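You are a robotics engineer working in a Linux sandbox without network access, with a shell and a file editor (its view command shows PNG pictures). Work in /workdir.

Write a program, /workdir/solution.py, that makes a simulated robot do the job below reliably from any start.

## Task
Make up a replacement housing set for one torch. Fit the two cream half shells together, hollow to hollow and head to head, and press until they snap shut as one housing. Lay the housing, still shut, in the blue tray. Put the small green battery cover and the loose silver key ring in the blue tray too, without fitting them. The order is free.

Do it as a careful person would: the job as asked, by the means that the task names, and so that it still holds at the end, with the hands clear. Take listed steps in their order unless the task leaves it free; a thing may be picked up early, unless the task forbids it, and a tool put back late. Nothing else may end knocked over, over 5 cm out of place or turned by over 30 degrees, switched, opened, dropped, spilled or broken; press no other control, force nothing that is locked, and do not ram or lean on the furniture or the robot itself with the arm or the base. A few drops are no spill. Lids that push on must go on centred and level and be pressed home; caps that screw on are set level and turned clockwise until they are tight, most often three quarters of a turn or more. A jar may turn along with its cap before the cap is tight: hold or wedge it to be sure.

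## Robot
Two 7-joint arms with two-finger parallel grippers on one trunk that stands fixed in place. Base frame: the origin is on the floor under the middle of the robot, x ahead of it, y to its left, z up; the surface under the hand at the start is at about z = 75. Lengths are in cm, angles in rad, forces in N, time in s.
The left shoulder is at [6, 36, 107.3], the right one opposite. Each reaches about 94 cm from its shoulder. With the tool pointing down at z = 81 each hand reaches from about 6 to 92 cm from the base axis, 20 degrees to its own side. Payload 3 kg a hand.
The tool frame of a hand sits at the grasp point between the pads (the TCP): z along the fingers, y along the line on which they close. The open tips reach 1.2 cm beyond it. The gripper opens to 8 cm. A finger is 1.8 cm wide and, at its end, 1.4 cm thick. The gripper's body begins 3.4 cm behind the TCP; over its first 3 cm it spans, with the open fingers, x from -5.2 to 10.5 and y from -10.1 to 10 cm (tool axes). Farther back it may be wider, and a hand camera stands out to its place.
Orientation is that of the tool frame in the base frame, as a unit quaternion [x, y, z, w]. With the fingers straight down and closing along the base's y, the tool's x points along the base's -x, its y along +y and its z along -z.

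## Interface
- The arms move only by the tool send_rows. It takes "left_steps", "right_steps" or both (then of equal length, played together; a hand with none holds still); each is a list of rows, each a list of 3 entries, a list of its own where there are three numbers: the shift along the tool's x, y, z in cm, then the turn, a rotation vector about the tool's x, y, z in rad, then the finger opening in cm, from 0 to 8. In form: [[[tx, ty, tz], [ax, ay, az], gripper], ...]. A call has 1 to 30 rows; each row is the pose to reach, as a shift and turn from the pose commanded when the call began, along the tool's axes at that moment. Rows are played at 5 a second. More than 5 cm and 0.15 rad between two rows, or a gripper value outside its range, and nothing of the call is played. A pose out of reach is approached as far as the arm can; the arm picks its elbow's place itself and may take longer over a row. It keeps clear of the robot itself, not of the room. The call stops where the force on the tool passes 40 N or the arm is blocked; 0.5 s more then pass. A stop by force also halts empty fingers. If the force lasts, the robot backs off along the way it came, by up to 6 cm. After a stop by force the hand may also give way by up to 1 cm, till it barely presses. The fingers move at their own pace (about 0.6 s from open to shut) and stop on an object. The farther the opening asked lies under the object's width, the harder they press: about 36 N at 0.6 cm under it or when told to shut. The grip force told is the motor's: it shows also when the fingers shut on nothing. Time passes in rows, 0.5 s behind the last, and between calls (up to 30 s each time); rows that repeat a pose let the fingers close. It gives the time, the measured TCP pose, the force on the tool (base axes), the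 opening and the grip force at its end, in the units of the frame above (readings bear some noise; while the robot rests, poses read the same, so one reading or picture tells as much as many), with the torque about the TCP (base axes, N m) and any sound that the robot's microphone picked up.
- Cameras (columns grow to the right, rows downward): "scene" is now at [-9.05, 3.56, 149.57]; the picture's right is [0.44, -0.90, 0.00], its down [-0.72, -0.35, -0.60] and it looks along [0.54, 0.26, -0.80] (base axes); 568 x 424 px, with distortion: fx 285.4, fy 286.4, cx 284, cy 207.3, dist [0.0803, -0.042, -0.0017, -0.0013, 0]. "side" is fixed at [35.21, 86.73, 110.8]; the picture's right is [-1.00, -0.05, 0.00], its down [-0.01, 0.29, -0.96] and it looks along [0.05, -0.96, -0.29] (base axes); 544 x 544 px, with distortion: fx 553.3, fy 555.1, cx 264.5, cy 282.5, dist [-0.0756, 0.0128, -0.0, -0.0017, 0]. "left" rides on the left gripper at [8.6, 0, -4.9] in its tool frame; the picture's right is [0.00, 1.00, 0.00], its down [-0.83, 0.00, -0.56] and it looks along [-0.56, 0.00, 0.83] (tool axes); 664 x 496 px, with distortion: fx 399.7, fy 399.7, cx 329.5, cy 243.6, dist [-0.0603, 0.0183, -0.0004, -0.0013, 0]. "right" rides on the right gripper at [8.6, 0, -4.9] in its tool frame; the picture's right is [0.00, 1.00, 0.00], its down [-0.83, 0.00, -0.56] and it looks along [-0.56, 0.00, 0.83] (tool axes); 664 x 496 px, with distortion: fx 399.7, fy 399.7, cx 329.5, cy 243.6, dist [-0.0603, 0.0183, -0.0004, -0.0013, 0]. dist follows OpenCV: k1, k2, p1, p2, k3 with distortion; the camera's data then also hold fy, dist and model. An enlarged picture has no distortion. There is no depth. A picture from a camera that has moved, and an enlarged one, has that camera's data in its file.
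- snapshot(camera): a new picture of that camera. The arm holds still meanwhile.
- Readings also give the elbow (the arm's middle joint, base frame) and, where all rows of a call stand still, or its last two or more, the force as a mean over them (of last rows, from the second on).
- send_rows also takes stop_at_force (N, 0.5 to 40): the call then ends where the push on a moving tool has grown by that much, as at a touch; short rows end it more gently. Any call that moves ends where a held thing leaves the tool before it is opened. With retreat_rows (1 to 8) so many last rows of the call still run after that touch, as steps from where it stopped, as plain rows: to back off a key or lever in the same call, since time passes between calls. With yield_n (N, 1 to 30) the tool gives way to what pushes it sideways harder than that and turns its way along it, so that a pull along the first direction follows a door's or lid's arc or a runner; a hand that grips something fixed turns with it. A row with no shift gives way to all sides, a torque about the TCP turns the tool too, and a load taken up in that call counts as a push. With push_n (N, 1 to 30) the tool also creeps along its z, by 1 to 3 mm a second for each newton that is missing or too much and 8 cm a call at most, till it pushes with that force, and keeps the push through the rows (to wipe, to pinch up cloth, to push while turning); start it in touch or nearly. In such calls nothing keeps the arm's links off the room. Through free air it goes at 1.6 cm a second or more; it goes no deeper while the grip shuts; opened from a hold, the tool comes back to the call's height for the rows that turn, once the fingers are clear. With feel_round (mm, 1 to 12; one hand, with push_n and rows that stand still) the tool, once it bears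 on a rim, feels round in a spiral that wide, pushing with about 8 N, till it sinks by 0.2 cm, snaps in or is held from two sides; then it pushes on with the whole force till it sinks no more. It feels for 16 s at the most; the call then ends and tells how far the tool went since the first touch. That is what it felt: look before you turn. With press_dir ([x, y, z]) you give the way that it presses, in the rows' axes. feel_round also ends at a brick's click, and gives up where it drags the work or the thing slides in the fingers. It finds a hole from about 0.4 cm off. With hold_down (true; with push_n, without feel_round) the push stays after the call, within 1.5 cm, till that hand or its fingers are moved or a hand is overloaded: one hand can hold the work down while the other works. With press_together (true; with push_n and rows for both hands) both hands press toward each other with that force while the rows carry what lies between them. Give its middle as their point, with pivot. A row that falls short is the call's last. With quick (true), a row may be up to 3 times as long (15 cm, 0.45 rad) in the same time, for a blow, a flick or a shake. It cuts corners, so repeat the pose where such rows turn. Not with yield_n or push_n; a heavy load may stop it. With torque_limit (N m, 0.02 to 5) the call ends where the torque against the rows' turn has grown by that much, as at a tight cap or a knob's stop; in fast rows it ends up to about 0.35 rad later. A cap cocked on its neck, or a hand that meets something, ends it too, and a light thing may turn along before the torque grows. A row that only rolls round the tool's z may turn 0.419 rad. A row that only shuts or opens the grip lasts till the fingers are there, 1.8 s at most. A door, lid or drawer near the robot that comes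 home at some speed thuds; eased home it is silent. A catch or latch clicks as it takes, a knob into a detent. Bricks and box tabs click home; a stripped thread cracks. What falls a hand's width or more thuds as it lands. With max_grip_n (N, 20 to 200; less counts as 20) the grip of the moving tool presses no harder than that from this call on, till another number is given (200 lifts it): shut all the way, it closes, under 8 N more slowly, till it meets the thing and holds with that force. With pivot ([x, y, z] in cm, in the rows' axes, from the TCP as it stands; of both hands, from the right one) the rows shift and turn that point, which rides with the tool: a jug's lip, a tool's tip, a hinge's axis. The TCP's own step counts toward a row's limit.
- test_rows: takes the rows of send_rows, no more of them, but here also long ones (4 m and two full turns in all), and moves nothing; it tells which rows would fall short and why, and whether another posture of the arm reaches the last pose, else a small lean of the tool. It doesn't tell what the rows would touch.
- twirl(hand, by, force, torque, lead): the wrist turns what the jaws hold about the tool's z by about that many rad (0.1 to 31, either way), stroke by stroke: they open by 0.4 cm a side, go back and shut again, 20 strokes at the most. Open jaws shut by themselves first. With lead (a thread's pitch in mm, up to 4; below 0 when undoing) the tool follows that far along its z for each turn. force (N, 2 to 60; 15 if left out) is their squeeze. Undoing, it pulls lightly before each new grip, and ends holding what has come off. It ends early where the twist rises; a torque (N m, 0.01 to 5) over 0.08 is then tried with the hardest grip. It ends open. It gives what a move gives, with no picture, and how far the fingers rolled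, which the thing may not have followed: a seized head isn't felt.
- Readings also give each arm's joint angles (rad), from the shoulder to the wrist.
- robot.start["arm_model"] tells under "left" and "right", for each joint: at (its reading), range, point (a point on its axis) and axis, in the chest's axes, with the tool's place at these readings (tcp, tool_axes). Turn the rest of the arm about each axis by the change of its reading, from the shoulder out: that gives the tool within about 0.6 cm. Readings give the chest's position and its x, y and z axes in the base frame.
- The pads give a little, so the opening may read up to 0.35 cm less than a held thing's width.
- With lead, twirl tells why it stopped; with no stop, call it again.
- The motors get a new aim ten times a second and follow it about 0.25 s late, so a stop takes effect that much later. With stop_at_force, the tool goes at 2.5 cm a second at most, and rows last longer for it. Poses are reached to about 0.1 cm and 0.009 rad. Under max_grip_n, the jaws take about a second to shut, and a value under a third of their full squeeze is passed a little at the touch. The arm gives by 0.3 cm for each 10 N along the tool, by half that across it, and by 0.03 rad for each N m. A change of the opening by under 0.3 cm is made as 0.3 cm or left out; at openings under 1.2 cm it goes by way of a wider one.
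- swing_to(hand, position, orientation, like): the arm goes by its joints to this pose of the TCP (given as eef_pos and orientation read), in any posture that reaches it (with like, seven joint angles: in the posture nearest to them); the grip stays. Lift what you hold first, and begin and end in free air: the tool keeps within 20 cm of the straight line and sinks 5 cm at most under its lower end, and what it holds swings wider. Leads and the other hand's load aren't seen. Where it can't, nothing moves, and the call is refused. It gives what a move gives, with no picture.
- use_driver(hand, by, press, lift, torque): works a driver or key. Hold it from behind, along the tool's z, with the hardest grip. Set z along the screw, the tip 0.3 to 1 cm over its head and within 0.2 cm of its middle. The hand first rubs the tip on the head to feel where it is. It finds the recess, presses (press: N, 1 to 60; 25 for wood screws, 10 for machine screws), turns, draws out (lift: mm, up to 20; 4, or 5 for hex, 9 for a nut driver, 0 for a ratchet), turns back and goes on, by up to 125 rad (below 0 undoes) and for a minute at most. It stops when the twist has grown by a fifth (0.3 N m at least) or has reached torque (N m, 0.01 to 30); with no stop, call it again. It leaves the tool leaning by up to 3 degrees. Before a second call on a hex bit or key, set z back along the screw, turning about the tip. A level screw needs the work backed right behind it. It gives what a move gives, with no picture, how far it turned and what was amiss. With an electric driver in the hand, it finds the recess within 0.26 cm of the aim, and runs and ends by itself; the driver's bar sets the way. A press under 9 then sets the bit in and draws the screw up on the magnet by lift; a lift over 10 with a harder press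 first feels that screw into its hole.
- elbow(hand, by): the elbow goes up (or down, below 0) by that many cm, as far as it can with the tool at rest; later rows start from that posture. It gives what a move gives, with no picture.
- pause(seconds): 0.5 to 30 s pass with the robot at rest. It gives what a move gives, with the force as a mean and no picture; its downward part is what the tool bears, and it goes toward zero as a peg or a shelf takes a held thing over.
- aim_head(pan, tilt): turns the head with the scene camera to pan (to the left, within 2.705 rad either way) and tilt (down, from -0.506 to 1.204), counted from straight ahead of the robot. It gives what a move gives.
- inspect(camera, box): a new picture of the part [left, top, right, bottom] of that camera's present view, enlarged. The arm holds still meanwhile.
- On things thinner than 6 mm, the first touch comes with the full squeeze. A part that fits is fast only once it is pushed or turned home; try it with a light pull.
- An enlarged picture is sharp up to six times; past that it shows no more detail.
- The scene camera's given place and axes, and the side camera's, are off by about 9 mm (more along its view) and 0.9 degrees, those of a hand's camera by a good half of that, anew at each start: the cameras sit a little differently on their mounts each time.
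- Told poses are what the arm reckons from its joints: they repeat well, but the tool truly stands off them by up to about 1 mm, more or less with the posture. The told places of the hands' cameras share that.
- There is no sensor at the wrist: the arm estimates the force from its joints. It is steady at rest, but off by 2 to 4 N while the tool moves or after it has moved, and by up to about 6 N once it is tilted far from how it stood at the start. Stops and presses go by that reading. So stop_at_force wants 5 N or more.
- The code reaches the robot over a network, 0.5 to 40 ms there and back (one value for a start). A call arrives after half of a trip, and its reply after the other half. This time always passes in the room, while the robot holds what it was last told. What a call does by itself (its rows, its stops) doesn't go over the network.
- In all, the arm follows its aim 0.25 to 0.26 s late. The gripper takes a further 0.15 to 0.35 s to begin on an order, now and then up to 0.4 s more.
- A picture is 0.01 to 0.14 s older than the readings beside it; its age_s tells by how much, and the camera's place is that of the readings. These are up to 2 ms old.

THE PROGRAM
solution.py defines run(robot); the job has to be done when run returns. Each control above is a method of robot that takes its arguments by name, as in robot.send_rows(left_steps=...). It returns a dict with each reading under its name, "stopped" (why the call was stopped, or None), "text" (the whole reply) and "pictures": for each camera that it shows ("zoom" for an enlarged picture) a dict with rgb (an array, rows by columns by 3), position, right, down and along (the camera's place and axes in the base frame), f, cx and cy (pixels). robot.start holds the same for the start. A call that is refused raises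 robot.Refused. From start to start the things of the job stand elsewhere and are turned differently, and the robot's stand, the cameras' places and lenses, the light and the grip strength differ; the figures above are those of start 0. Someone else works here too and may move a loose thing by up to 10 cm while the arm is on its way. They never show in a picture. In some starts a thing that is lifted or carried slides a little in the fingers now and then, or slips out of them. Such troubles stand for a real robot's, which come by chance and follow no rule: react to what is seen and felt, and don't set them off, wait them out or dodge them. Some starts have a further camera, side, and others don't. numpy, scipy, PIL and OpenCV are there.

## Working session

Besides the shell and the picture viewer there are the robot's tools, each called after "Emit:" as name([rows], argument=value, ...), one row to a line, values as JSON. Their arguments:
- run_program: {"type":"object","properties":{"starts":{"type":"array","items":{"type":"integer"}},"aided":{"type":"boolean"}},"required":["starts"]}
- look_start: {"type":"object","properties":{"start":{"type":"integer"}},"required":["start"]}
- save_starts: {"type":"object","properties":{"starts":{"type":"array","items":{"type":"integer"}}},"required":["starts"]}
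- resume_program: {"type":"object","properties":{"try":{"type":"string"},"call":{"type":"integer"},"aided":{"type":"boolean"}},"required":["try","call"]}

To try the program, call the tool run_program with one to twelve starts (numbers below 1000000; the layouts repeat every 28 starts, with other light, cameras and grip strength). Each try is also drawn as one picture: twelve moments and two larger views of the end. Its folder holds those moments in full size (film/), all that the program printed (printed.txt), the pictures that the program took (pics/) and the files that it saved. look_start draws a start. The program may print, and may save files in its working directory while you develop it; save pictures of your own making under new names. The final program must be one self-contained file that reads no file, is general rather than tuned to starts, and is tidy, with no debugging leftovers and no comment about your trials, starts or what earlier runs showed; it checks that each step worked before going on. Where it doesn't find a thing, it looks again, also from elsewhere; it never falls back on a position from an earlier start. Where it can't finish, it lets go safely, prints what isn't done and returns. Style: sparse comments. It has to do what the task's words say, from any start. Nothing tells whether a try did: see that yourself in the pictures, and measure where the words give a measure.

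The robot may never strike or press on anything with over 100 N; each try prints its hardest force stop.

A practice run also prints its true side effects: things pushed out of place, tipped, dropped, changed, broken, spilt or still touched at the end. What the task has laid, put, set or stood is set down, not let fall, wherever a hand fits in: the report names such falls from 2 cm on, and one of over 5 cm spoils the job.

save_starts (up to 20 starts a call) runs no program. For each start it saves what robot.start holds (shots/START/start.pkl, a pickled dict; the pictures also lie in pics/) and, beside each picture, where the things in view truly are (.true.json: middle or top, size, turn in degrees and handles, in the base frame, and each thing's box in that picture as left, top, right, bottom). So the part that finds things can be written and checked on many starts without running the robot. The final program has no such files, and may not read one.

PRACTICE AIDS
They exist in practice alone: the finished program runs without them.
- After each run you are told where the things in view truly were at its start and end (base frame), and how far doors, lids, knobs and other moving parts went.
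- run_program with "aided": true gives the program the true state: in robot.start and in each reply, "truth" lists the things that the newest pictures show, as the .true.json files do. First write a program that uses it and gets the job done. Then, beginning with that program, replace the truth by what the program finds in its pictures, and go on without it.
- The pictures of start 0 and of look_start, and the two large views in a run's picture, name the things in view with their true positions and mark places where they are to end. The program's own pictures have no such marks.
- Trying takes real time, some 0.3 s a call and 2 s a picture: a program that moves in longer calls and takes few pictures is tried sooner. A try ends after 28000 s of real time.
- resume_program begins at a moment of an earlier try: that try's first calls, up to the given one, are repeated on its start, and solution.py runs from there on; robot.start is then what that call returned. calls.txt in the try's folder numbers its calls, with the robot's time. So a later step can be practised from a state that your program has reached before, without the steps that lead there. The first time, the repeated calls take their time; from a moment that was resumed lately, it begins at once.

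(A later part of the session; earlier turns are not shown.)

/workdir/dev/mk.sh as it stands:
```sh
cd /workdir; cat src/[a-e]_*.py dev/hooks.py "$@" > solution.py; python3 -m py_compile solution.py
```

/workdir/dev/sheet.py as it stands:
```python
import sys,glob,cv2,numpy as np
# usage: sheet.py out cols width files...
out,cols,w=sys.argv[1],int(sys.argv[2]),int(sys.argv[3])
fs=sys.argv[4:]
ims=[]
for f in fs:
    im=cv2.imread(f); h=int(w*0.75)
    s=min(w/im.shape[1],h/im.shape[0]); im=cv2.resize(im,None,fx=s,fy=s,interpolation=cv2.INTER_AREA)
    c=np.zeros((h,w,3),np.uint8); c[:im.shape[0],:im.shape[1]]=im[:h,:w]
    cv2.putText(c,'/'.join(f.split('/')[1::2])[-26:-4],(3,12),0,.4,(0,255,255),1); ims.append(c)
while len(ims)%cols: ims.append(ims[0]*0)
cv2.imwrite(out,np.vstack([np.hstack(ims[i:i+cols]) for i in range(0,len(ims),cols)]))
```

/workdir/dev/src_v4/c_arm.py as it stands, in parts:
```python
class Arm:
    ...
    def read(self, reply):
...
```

View /workdir/dev/m.png

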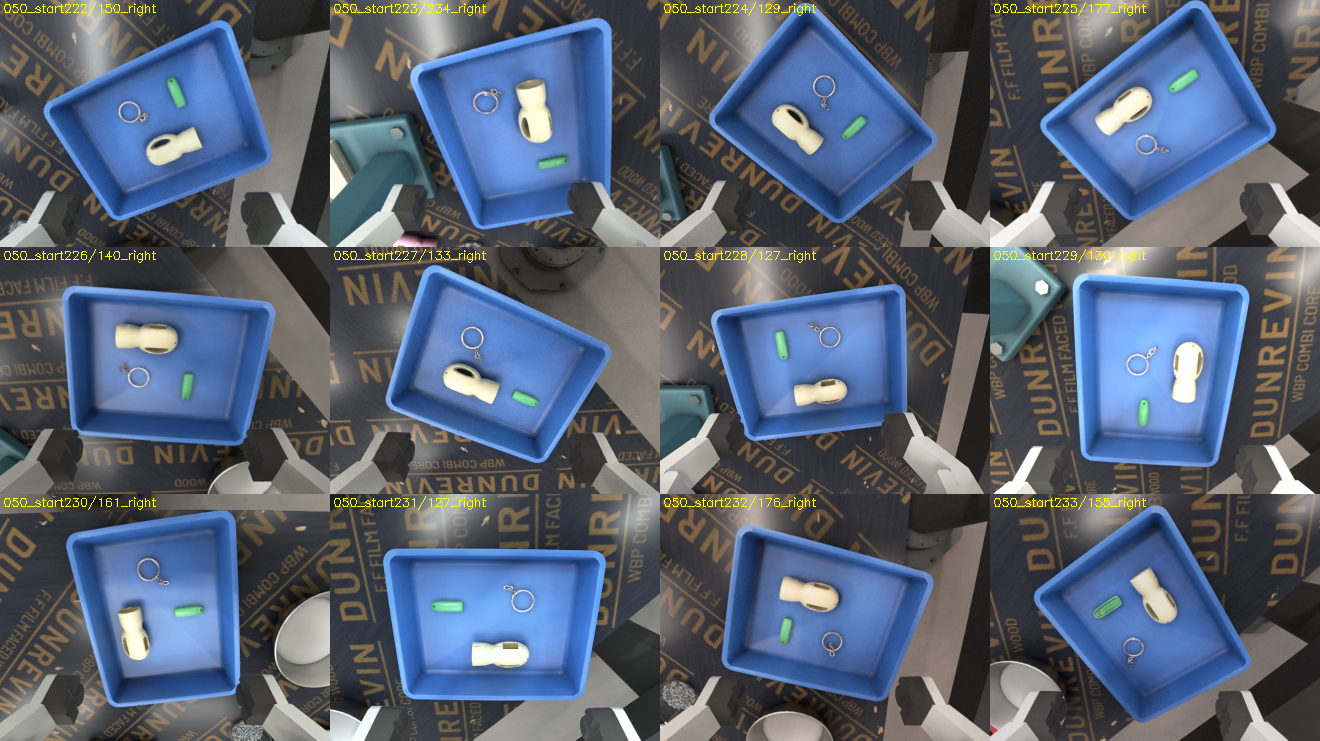

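View /workdir/runs/050_start223/film.png

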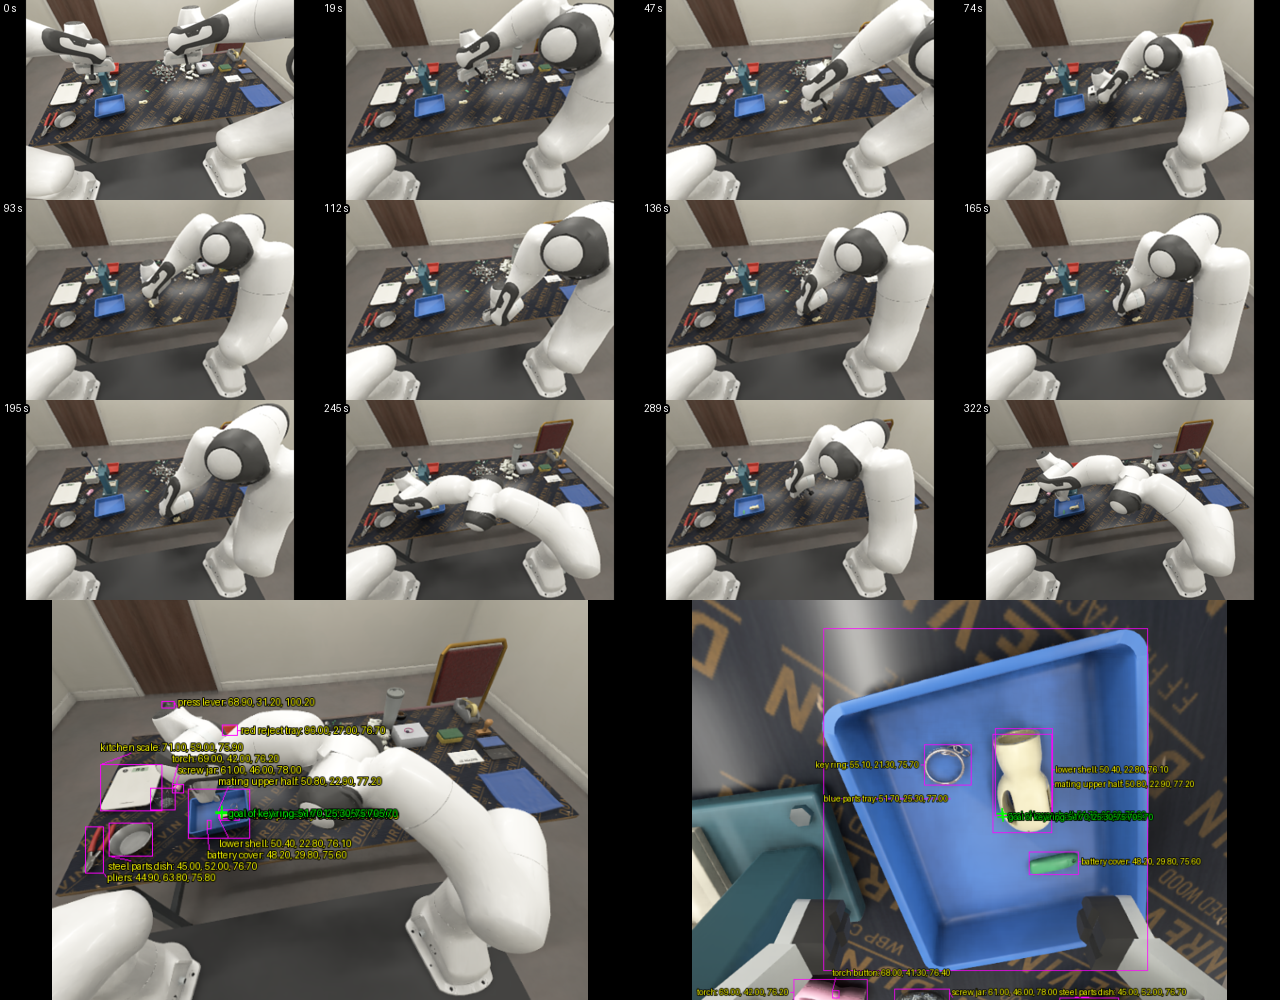

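```bash
cd /workdir && cut -c1-170 runs/050_start223/calls.txt | sed -n 25,150p
```

```text
25 52.4 s snapshot
26 52.6 s inspect
27 55.4 s send_rows
28 55.4 s snapshot
29 55.5 s inspect
30 60.8 s send_rows
31 61.6 s send_rows
32 63.1 s send_rows
33 63.1 s inspect
34 64.9 s send_rows
35 65.8 s send_rows
36 66.7 s send_rows
37 70.1 s send_rows
38 71.0 s send_rows
39 74.1 s send_rows
40 76.0 s send_rows
41 77.0 s send_rows
42 79.2 s send_rows
43 80.6 s send_rows
44 81.9 s send_rows
45 83.4 s send_rows
46 85.1 s send_rows
47 85.1 s snapshot
48 85.3 s inspect
49 89.1 s send_rows
50 89.1 s snapshot
51 89.2 s inspect
52 92.7 s send_rows
53 94.2 s send_rows
54 94.2 s inspect
55 96.0 s send_rows
56 96.9 s send_rows
57 99.7 s send_rows
58 100.6 s send_rows
59 103.7 s send_rows
60 105.6 s send_rows
61 106.5 s send_rows
62 110.1 s send_rows
63 110.1 s inspect
64 110.2 s inspect
65 111.5 s send_rows
66 112.7 s send_rows
67 114.0 s send_rows
68 115.5 s send_rows
69 117.0 s send_rows
70 117.0 s snapshot
71 117.2 s inspect
72 121.0 s send_rows
73 124.1 s send_rows
74 127.1 s send_rows
75 129.0 s send_rows
76 129.9 s send_rows
77 131.0 s send_rows
78 132.3 s send_rows
79 134.2 s send_rows
80 136.1 s send_rows
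81 137.8 s send_rows
82 139.0 s send_rows
83 140.8 s send_rows
84 140.8 s snapshot
85 140.9 s inspect
86 142.9 s send_rows
87 142.9 s snapshot
88 143.0 s inspect
89 145.5 s inspect
90 147.9 s inspect
91 152.7 s send_rows
92 152.7 s snapshot
93 152.9 s inspect
94 156.3 s send_rows
95 157.9 s send_rows
96 157.9 s inspect
97 159.6 s send_rows
98 160.6 s send_rows
99 161.5 s send_rows
100 162.4 s send_rows
101 165.3 s send_rows
102 166.2 s send_rows
103 169.3 s send_rows
104 171.3 s send_rows
105 172.2 s send_rows
106 174.3 s send_rows
107 174.3 s inspect
108 174.5 s inspect
109 175.6 s send_rows
110 176.5 s send_rows
111 177.5 s send_rows
112 178.4 s send_rows
113 179.3 s send_rows
114 180.2 s send_rows
115 182.7 s send_rows
116 184.8 s send_rows
117 186.9 s send_rows
118 189.1 s send_rows
119 191.2 s send_rows
120 192.7 s send_rows
121 193.6 s send_rows
122 195.1 s send_rows
123 195.2 s inspect
124 195.2 s inspect
125 196.4 s send_rows
126 197.3 s send_rows
127 198.2 s send_rows
128 200.5 s send_rows
129 202.6 s send_rows
130 204.2 s send_rows
131 205.9 s send_rows
132 210.8 s send_rows
133 210.8 s snapshot
134 213.0 s send_rows
135 215.2 s send_rows
136 216.9 s send_rows
137 218.6 s send_rows
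138 219.8 s send_rows
139 222.6 s send_rows
140 222.6 s snapshot
141 224.9 s send_rows
142 226.4 s send_rows
143 226.4 s inspect
144 228.2 s send_rows
145 229.1 s send_rows
146 230.0 s send_rows
147 232.8 s send_rows
148 233.8 s send_rows
149 236.9 s send_rows
150 238.8 s send_rows
```

```bash
cd /workdir && ls runs/050_start223/pics | grep png | sed -n 1,200p | tr '\n' ' '; cat dev/hooks.py | head -80
```

```text
000_left.png 000_right.png 000_scene.png 000_side.png 007_right.png 009_right.png 012_right.png 014_right.png 016_right.png 019_right.png 021_right.png 024_right.png 027_right.png 028_zoom.png 029_zoom.png 032_right.png 033_zoom.png 035_right.png 036_zoom.png 041_zoom.png 059_right.png 060_zoom.png 062_right.png 063_zoom.png 067_zoom.png 078_zoom.png 079_zoom.png 086_right.png 087_zoom.png 103_right.png 104_zoom.png 106_right.png 107_zoom.png 108_zoom.png 110_zoom.png 112_right.png 113_zoom.png 117_zoom.png 130_zoom.png 131_zoom.png 148_zoom.png 149_zoom.png 159_right.png 167_right.png 170_zoom.png 182_right.png 190_right.png 193_zoom.png 207_right.png 209_right.png 213_zoom.png 226_right.png 234_right.png 
import pickle, time
np.set_printoptions(suppress=True, precision=3, linewidth=200)
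def truth(r, name):
    for t in r.get('truth', []):
        if t['name'] == name and 'centre' in t: return t
class Spy:
    def __init__(s, robot): s.r = robot; s.start = robot.start; s.Refused = robot.Refused; s.truth = {}; s.n = -1; s.note(robot.start)
    def note(s, r):
        s.n += 1
        if 'right_eef_pos' in r:
            with open('trace.txt', 'a') as f: print(s.n, r['time'], np.array(r['right_eef_pos']).round(1), np.array(r['right_joint angles']).round(2), r['right_finger_gap'], np.array(r['right_force']), *[l[:110] for l in r['text'].splitlines() if not l.startswith(('left','right_','chest','head ','time','right joints'))], file=f)
        for t in r.get('truth', []):
            if 'centre' in t: s.truth[t['name']] = t
        return r
    def __getattr__(s, n):
        return lambda **k: s.note(getattr(s.r, n)(**k))
def eul(R): return Rot.from_matrix(R).as_euler('ZYX', degrees=True).round(1)
NAMES = {'upper': 'mating upper half', 'lower': 'lower shell', 'housing': 'lower shell', 'cover': 'battery cover', 'ring': 'key ring', 'tray': 'blue parts tray'}
def wrap_robot(r): return Spy(r)
def log(*a):
    with open('log.txt', 'a') as f: print(*a, file=f)
def spy(job, n):
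    t = job.robot.truth.get(NAMES[n]); return t and (t['centre'], t['yaw'], t['tilt'])
def say(job, tag, goal):
    a = job.arm
    log('  ', tag, (a.p - goal.t).round(2), a.force, a.gap, a.heard, (a.stopped or '')[30:70])
```

```bash
cd /workdir && P=runs/050_start223/pics; python3 dev/sheet.py dev/m.png 5 270 $P/033_zoom.png $P/036_zoom.png $P/041_zoom.png $P/060_zoom.png $P/063_zoom.png $P/067_zoom.png $P/078_zoom.png $P/079_zoom.png $P/086_right.png $P/087_zoom.png $P/103_right.png $P/104_zoom.png $P/107_zoom.png $P/113_zoom.png $P/117_zoom.png $P/130_zoom.png $P/131_zoom.png $P/148_zoom.png $P/149_zoom.png $P/159_right.png; sh dev/mk.sh
```

```text
(no output)
```

View /workdir/dev/m.png

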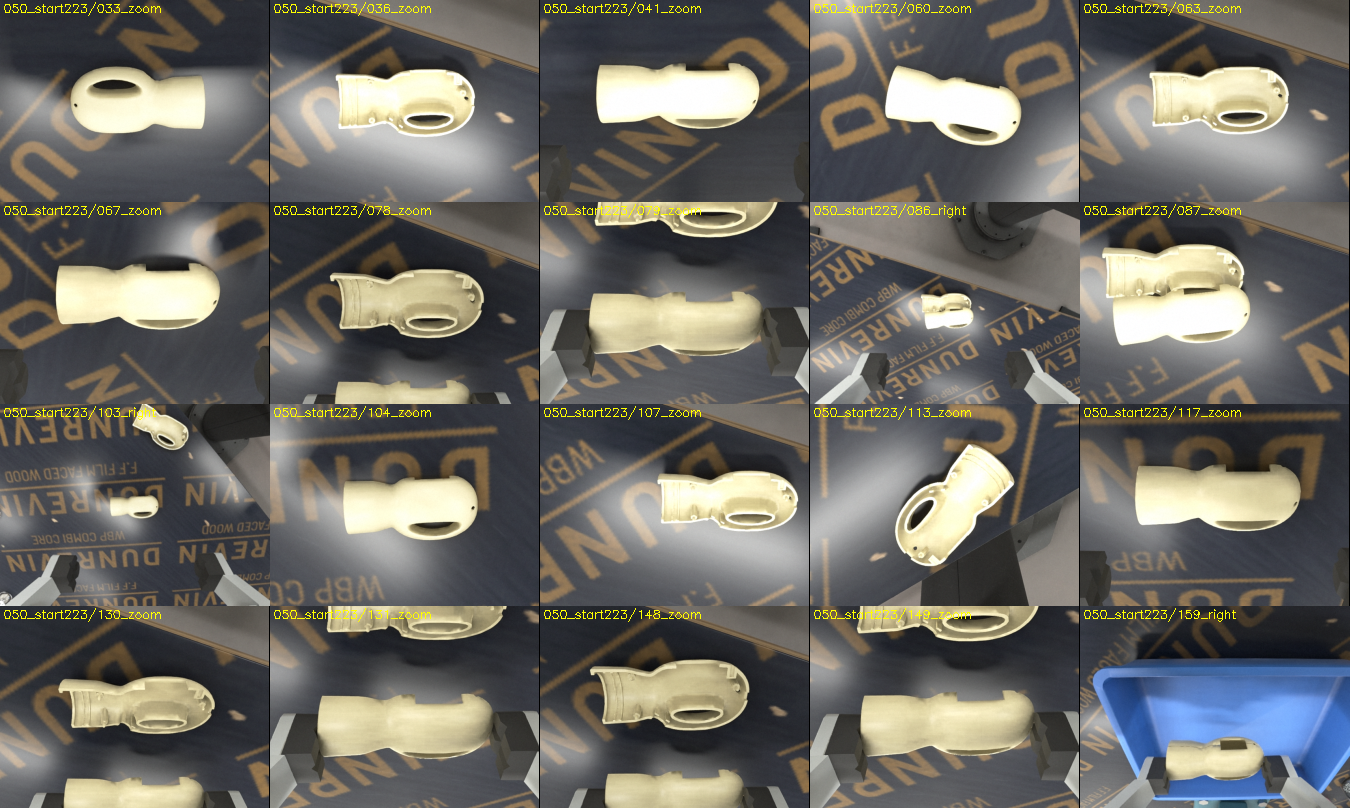

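Emit:
run_program(starts=[223])

```text
start 223: the program ran to its end; ended at 247 s after 148 calls; force stops 1, the hardest at 56 N; side effects: none; picture: runs/051_start223/film.png
truly, at the start (base frame, cm): lower shell middle [34.1, -19.3, 75.7], turned -72.0 degrees; blue parts tray top [51.7, 25.1, 75.3], turned 7.0 degrees; battery cover middle [64.0, -1.9, 75.2], turned 43.0 degrees; blue parts tray middle [51.7, 25.1, 77.0], turned 7.0 degrees; key ring middle [57.9, -28.6, 75.1], turned -125.0 degrees; press lever middle [68.9, 31.2, 100.2], turned to -0.0 degrees (shut 0.0, open 100.0); press ram middle [74.0, 27.0, 91.0], slid to -0.0 (shut 0.0, open 5.2); torch button middle [68.0, 41.3, 76.4], slid to -0.0 (shut 0.0, open 0.1); screw jar middle [61.0, 46.0, 78.0], turned 90.0 degrees; torch middle [69.0, 42.0, 76.2], turned 159.0 degrees; mating upper half middle [52.8, 2.0, 75.7], turned 90.0 degrees; light module middle [73.1, -21.9, 75.5], turned -96.0 degrees; steel parts dish middle [45.0, 52.0, 76.7], turned 90.0 degrees; light module middle [73.4, -16.1, 75.7], turned -131.0 degrees; light module middle [77.3, -20.5, 75.7], turned 59.0 degrees; light module middle [77.0, -25.9, 75.5], turned -80.0 degrees
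truly, at the end (base frame, cm): lower shell middle [50.6, 22.8, 76.1], turned -83.0 degrees; blue parts tray top [51.7, 25.2, 75.3], turned 7.0 degrees; battery cover middle [48.2, 29.5, 75.6], turned -172.0 degrees; blue parts tray middle [51.7, 25.2, 77.0], turned 7.0 degrees; key ring middle [56.1, 21.5, 75.5], turned -117.0 degrees; mating upper half middle [50.6, 22.9, 77.3], turned -83.0 degrees; press ram middle [74.0, 27.0, 91.0], slid to -0.0 (shut 0.0, open 5.2); press lever middle [68.9, 31.2, 100.2], turned to -0.0 degrees (shut 0.0, open 100.0); torch button middle [68.0, 41.3, 76.4], slid to -0.0 (shut 0.0, open 0.1); screw jar middle [61.0, 46.0, 78.0], turned 90.0 degrees; torch middle [69.0, 42.0, 76.2], turned 159.0 degrees; steel parts dish middle [45.0, 52.0, 76.7], turned 90.0 degrees; light tester middle [91.0, 42.0, 78.1], turned 90.0 degrees; pliers middle [44.9, 63.8, 75.8], turned -180.0 degrees; kitchen scale middle [71.0, 59.0, 75.9], turned 90.0 degrees; red reject tray middle [96.0, 27.0, 76.7], turned 90.0 degrees
truly, parts that move: press lever turns from 0 (shut) to 100 (open) degrees: -0 at the start, -0 to -0 on the way, -0 at the end; press ram slides from 0 (shut) to 52 (open) mm: -0 at the start, -0 to -0 on the way, -0 at the end; torch button slides from 0 (shut) to 1 (open) mm: -0 at the start, -0 to -0 on the way, -0 at the end
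Trying again: stopped in row 9 (right hand): the held thing left the tool; the commanded pose is now the measured one
Trying again: the upper is not held
```

```bash
cd /workdir && grep -n -B6 -A4 "passed its limit" runs/051_start223/trace.txt | cut -c1-260; cat runs/051_start223/log.txt | cut -c1-200
```

```text
110-140 235.2 [56.3 21.4 81. ] [ 0.89  1.02 -0.07  1.16  0.07  0.96  0.7 ] 2.37 [-2.   0.   0.5]
111-142 237.4 [56.3 21.4 77.1] [ 0.89  1.1  -0.06  1.13  0.07  0.92  0.7 ] 2.37 [-1.   1.7  1. ]
112-143 239.7 [56.3 21.5 76.7] [ 0.89  1.11 -0.06  1.12  0.07  0.92  0.7 ] 2.37 [-0.4  0.   0.9] stopped in row 9 (right hand): the force on the tool changed by as much as was asked; the commanded pose now l
113-144 241.4 [56.3 21.5 76.7] [ 0.89  1.11 -0.06  1.12  0.07  0.92  0.7 ] 3.08 [-0.3  0.1  0.3]
114-145 243.1 [56.3 21.5 81.7] [ 0.89  1.01 -0.06  1.16  0.06  0.96  0.7 ] 3.08 [-0.8  0.8 -1.4]
115-146 244.4 [56.3 21.5 84. ] [ 0.9   0.97 -0.06  1.17  0.06  1.    0.71] 8.0 [-0.8  0.9 -1.7]
116:147 247.5 [54.9 23.  87.9] [ 0.83  1.03  0.12  0.93 -0.18  1.28 -0.45] 8.0 [ 1.1 -2.   2.4] stops so far: 1, the hardest at 56 N stopped in row 13 (right hand): the force on the tool passed its limit at 56 N (the readings are from after th
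left [ 23.97  51.98 108.08]
cal [-0.227 -0.141 -0.936 -0.001  0.004  0.009] 75.012 560 [0.982 1.    1.001]
front 30.99999999999994
{'tray': [([52.8, 25.1], 0.68)], 'shell': [([52.8, 1.8], 0.81), ([34.0, -19.3], 0.81), ([33.0, -16.4], 0.54), ([81.2, -23.5], 0.46)], 'cover': [([64.0, -2.0], 0.93)], 'ring': [([58.0, -28.6], 1.0), ([
     upper False False 0.98
fit upper [53.067  1.944 75.008] [90.2 -0.   0. ] 0.98 None
     upper False False 0.53
     lower True True 0.96
fit lower [ 34.232 -19.316  76.214] [-71.8  -2.5  -3.4] 0.96 None
pick upper [53.045  1.898 74.991] [89.9 -0.  -0. ] 0 0 None
 touch [ 0.015  0.053 -0.052] [-0.4  0.2 -0.1]
 grip [0.035 0.033 0.048] [0.3 0.1 0.1] 6.24 36
TROUBLE stopped in row 9 (right hand): the held thing left the tool; the commanded pose is now the measured one 39 [47.56 -5.54 78.63]
     upper False False 1.0
fit upper [49.594 -2.338 75.006] [32.4 -0.  -0. ] 1.0 None
     upper False False 0.41
     lower True True 0.99
fit lower [ 34.211 -19.317  76.226] [-71.8  -2.5  -3.2] 0.99 None
pick upper [49.64  -2.357 74.987] [32.3 -0.  -0. ] 0 0 None
 touch [ 0.011 -0.006 -0.032] [-1.4  0.6  1.2]
 grip [ 0.031 -0.006  0.088] [-0.7  0.7  0.8] 6.25 59
TROUBLE the upper is not held 60 [49.63 -2.49 77.27]
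     upper False False 1.0
fit upper [48.961 -2.749 75.011] [30.6  0.  -0. ] 1.0 None
     upper False False 0.47
     lower True True 0.99
fit lower [ 34.226 -19.312  76.221] [-71.8  -2.5  -3.3] 0.99 None
pick upper [48.996 -2.781 74.987] [30.5 -0.  -0. ] 0 0 None
 touch [ 0.019  0.02  -0.012] [-0.9  0.5  0.2]
 grip [-0.021 -0.03   0.078] [-1.6  0.3 -0.4] 6.25 80
     upper False False 0.47
     lower True True 0.96
lower lower [ 34.25  -19.369  76.208] [-71.9  -2.5  -3.4] 0.96 None
  in hand 6.25 [0.033 0.113 0.037] [-0.4 -0.2 -0.9] 0.93
   touch [0.01 0.05 0.18] [-0.2  1.1  0.8] 6.25   the force on the tool changed by as muc
   10 [0.04 0.07 0.15] [-2.5  2.  12.2] 6.25  
   13 [0.04 0.11 0.16] [-1.6  1.   9.9] 6.22  
   16 [0.05 0.14 0.15] [-2.  -0.2 14.1] 6.22  
   19 [-0.    0.14  0.02] [-1.8 -0.1 17.4] 6.22 heard: snap 
tray [52.837 25.068 75.009] [-3. -2.  0.] 5.0 None
 down 0.2 [0.6 1.7 1.2] 6.25
pick cover [64.127 -2.005 75.012] [-137.8    0.     0. ] 0.0 1 None
 touch [ 0.013 -0.005  0.018] [-0.2  0.8  0.2]
 grip [0.023 0.035 0.018] [-1.4  0.4  4.9] 1.12 114
tray [52.837 25.068 75.009] [-4.  5.  0.] 3.2 None
 down 0.23 [0.4 0.  1.7] 1.06
marks [ 58.085 -28.653  75.012] 0
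pick ring [ 58.151 -28.673  75.012] [10.  0.  0.] 0 0 None
 touch [0.069 0.073 0.028] [0.4 0.7 1.3]
 grip [0.059 0.053 0.008] [-0.2 -0.1  3.7] 2.37 137
tray [52.837 25.068 75.009] [ 3. -4. -0.] -0.5 None
 down 0.03 [-0.4  0.   0.9] 2.37
tray seen [51.77  24.994 74.978] [ 7.3  0.  -0.2] None
check housing [(array([50.5, 22.7, 76.5]), np.float32(0.84))]
check ring [(array([56.2, 21.5, 75. ]), np.float64(0.97))]
check cover [(array([48.2, 29.4, 75. ]), np.float64(0.76))]
```

```bash
cd /workdir && ls runs/051_start223/film; grep "passed its limit" runs/051_start223/trace.txt; sed -n 4p runs/051_start223/log.txt | tail -c 200; python3 dev/sheet.py dev/m.png 2 660 runs/051_start223/pics/000_side.png runs/051_start223/pics/000_scene.png $(ls runs/051_start223/film/*.png | tail -3)
```

```text
00_0s.png
01_19s.png
02_36s.png
03_61s.png
04_78s.png
05_96s.png
06_109s.png
07_131s.png
08_157s.png
09_187s.png
10_209s.png
11_247s.png
147 247.5 [54.9 23.  87.9] [ 0.83  1.03  0.12  0.93 -0.18  1.28 -0.45] 8.0 [ 1.1 -2.   2.4] stops so far: 1, the hardest at 56 N stopped in row 13 (right hand): the force on the tool passed its limit at 56 N (the readings are from after th
1.2, -23.5], 0.46)], 'cover': [([64.0, -2.0], 0.93)], 'ring': [([58.0, -28.6], 1.0), ([68.9, -45.6], 0.5), ([76.8, -37.8], 0.34), ([80.7, -39.1], 0.31)]} [62.    22.5   77.012] [92.5   38.5   77.012]
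```

View /workdir/dev/m.png

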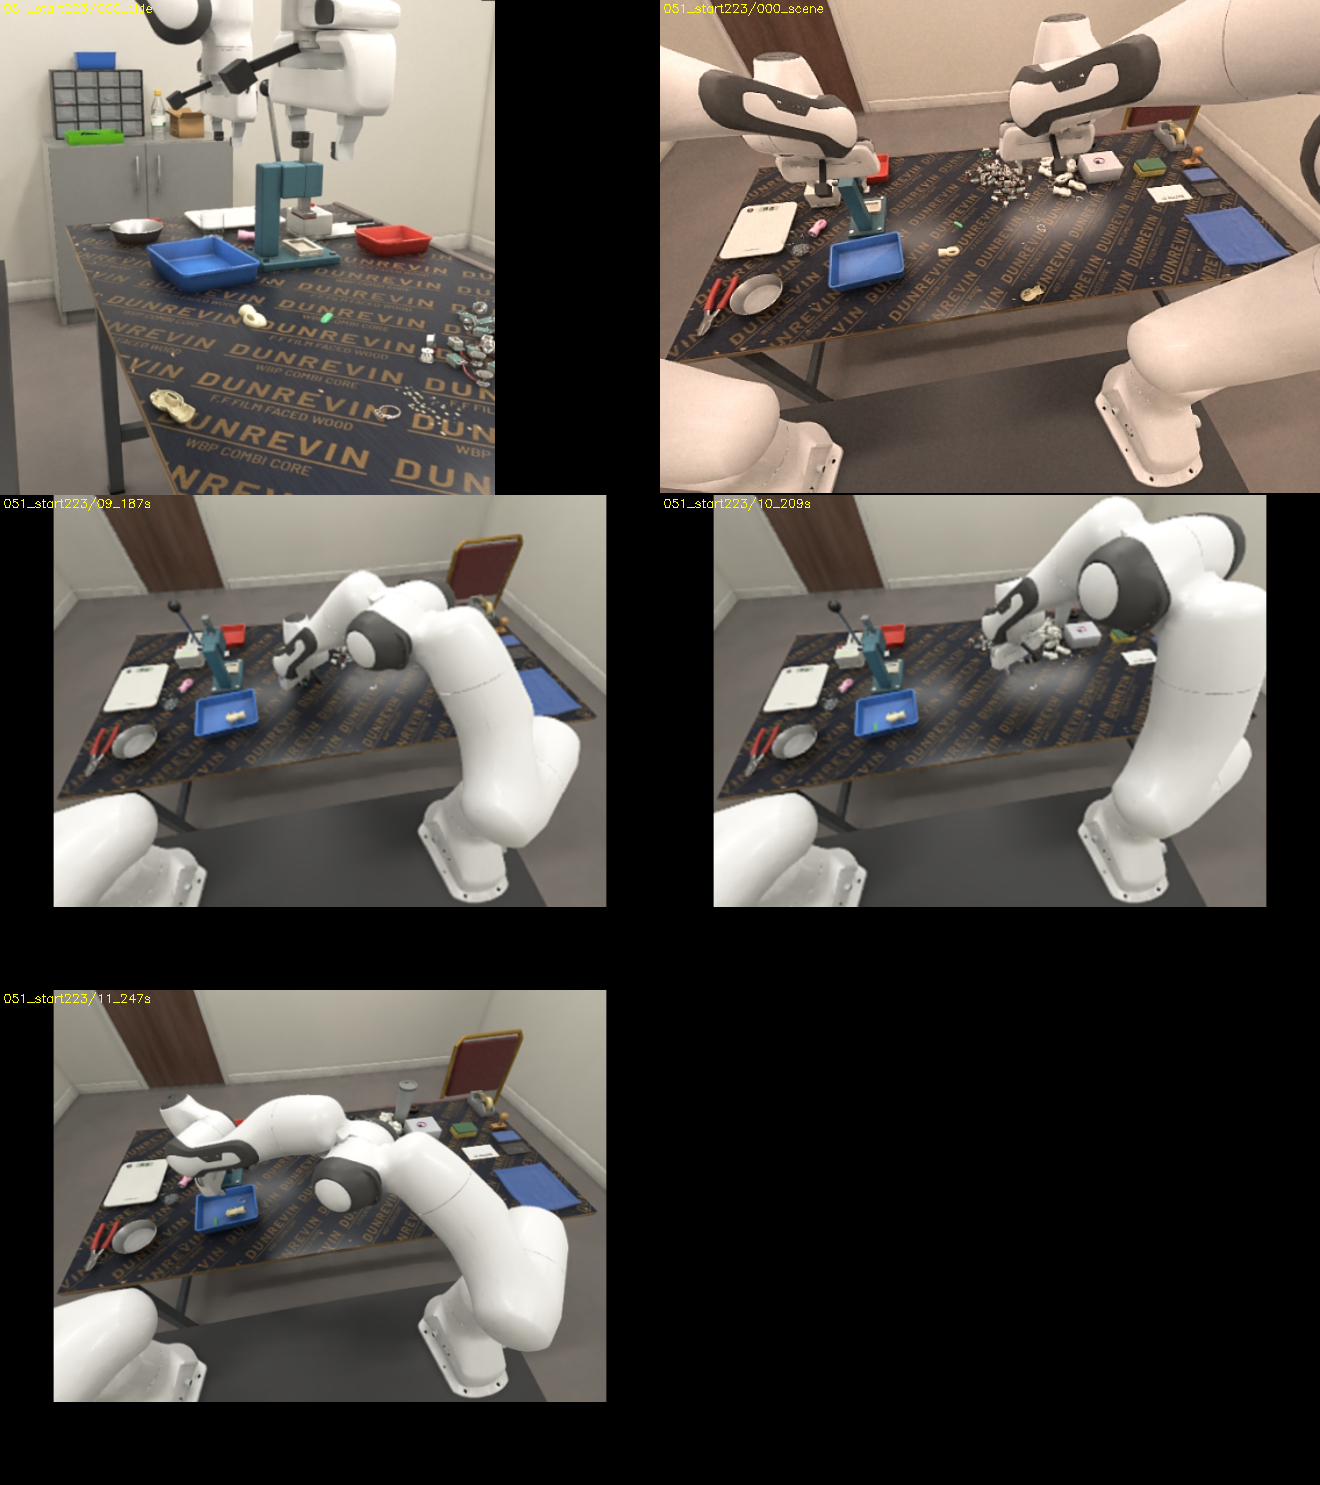

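```bash
cd /workdir && for r in runs/04[2-9]_start* runs/051*; do [ -f $r/log.txt ] && python3 - $r <<'E'
import sys,re
L=open(sys.argv[1]+'/log.txt').read().splitlines()
lead=[l for l in L if l.startswith("{'tray'")]
if lead:
    m=re.match(r"\{'tray': \[\(\[([-\d.]+), ([-\d.]+)\], ([\d.]+)",lead[0])
    seen=[l for l in L if l.startswith('tray seen')]
    cl=[re.findall(r'\] ([-\d.]+) ',l)[-1] for l in L if l.startswith('tray [') and re.findall(r'\] ([-\d.]+) ',l)]
    print(sys.argv[1][5:], m and m.groups(), seen[0][10:34] if seen else '', cl, lead[0][lead[0].rfind('}')+1:])
E
done
```

```text
042_start200 ('43.8', '13.5', '0.87') [43.844 13.472 75.028] [ ['3.2', '9.2', '4.4']  [57.5   16.5   77.018] [74.5   33.    77.018]
042_start201 ('50.0', '16.7', '0.85') [49.814 16.8   75.051] [ ['7.4', '7.2', '3.4']  [62.    15.    77.029] [93.    30.    77.029]
042_start202 ('42.3', '28.6', '0.89') [42.268 28.583 75.02 ] [ ['7.1', '10.8', '14.6']  [61.5   15.    77.016] [92.5   30.    77.016]
042_start203 ('47.0', '16.0', '0.89') [46.851 16.061 75.069] [ ['13.6', '5.9', '10.7']  [66.5   12.5   77.056] [93.    22.    77.056]
042_start204 ('40.4', '24.1', '0.89') [40.465 24.143 75.071] [ ['10.4', '9.7', '15.5']  [61.5   10.    77.068] [92.    21.    77.068]
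042_start205 ('40.5', '28.3', '0.84') [40.421 28.29  74.976] [ ['9.9', '8.2', '14.1']  [61.5   14.5   76.995] [93.    30.    76.995]
042_start206 ('55.0', '24.0', '0.7') [54.79  23.793 75.026] [ ['7.9', '7.6', '11.1']  [68.    23.    76.991] [92.    36.5   76.991]
042_start207 ('52.7', '13.0', '0.89') [52.504 13.331 75.027] [ ['8.0', '7.9', '3.1']  [66.5   10.5   77.021] [92.5   20.    77.021]
042_start208 ('44.5', '15.5', '0.89') [44.438 15.513 74.976] [ ['4.1', '4.7', '10.1']  [57.    19.    76.997] [91.5   31.5   76.997]
042_start209 ('42.5', '24.8', '0.87') [42.647 24.865 75.006] [ ['6.8', '13.0', '7.0']  [61.5 17.  77. ] [93.  30.5 77. ]
042_start210 ('36.8', '15.9', '0.85') [36.769 16.024 75.028] [ ['17.3', '12.3', '20.2']  [61.5   23.    77.016] [92.    38.5   77.016]
042_start211 ('36.7', '17.5', '0.84') [36.813 17.652 74.981] [ ['13.8', '12.4', '8.5']  [57.    17.5   76.996] [92.    32.5   76.996]
049_start200 ('43.8', '13.5', '0.9') [43.702 13.43  75.019] [ ['3.6', '3.9', '7.2']  [57.    17.    77.015] [92.5   31.5   77.015]
049_start211 ('36.7', '17.5', '0.84') [36.713 17.525 75.014] [ ['13.8', '7.1', '11.2']  [57.    17.    77.019] [92.    32.    77.019]
049_start212 ('50.3', '13.6', '0.68') [49.769 13.665 75.043] [ ['8.0', '3.3', '3.0']  [62.    10.5   77.019] [94.    21.    77.019]
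049_start213 ('43.3', '17.0', '0.81') [43.419 16.85  75.084] [ ['3.4', '6.1', '1.9']  [57.    18.    77.049] [92.    32.5   77.049]
049_start214 ('39.2', '24.6', '0.86') [39.222 24.717 74.998] [ ['14.0', '12.1', '7.8']  [61.5   18.    76.993] [93.    29.5   76.993]
049_start215 ('45.3', '25.3', '0.91') [45.138 25.083 75.002] [ ['10.7', '15.4', '14.9']  [66.5   17.5   76.984] [92.    28.    76.984]
049_start216 ('46.7', '22.1', '0.85') [46.654 22.029 75.015] [ ['9.2', '13.2', '13.5']  [66.5   22.5   77.001] [92.    36.    77.001]
049_start217 ('52.8', '8.9', '0.67') [52.824  8.991 75.004] [ ['3.6', '3.4', '1.7']  [64.   10.5  76.99] [94.5  21.   76.99]
049_start218 ('49.4', '28.8', '0.67') [48.881 28.226 75.04 ] [ ['5.1', '7.6', '9.6']  [62.    22.    77.033] [92.5   38.5   77.033]
049_start219 ('39.9', '19.4', '0.89') [39.912 19.158 74.988] [ ['6.6', '13.0']  [57.    17.5   76.979] [90.5   31.    76.979]
049_start220 ('40.5', '28.3', '0.89') [40.871 28.539 75.004] [ ['10.6', '7.6', '13.6', '13.3']  [62.    19.5   77.004] [92.5   30.5   77.004]
049_start221 ('49.8', '20.2', '0.89') [49.674 20.071 75.002] [ ['6.7', '5.4', '3.0']  [62.   15.   76.98] [93.5  30.   76.98]
051_start223 ('52.8', '25.1', '0.68') [51.77  24.994 74.978] [ ['5.0', '3.2', '-0.5']  [62.    22.5   77.012] [92.5   38.5   77.012]
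```

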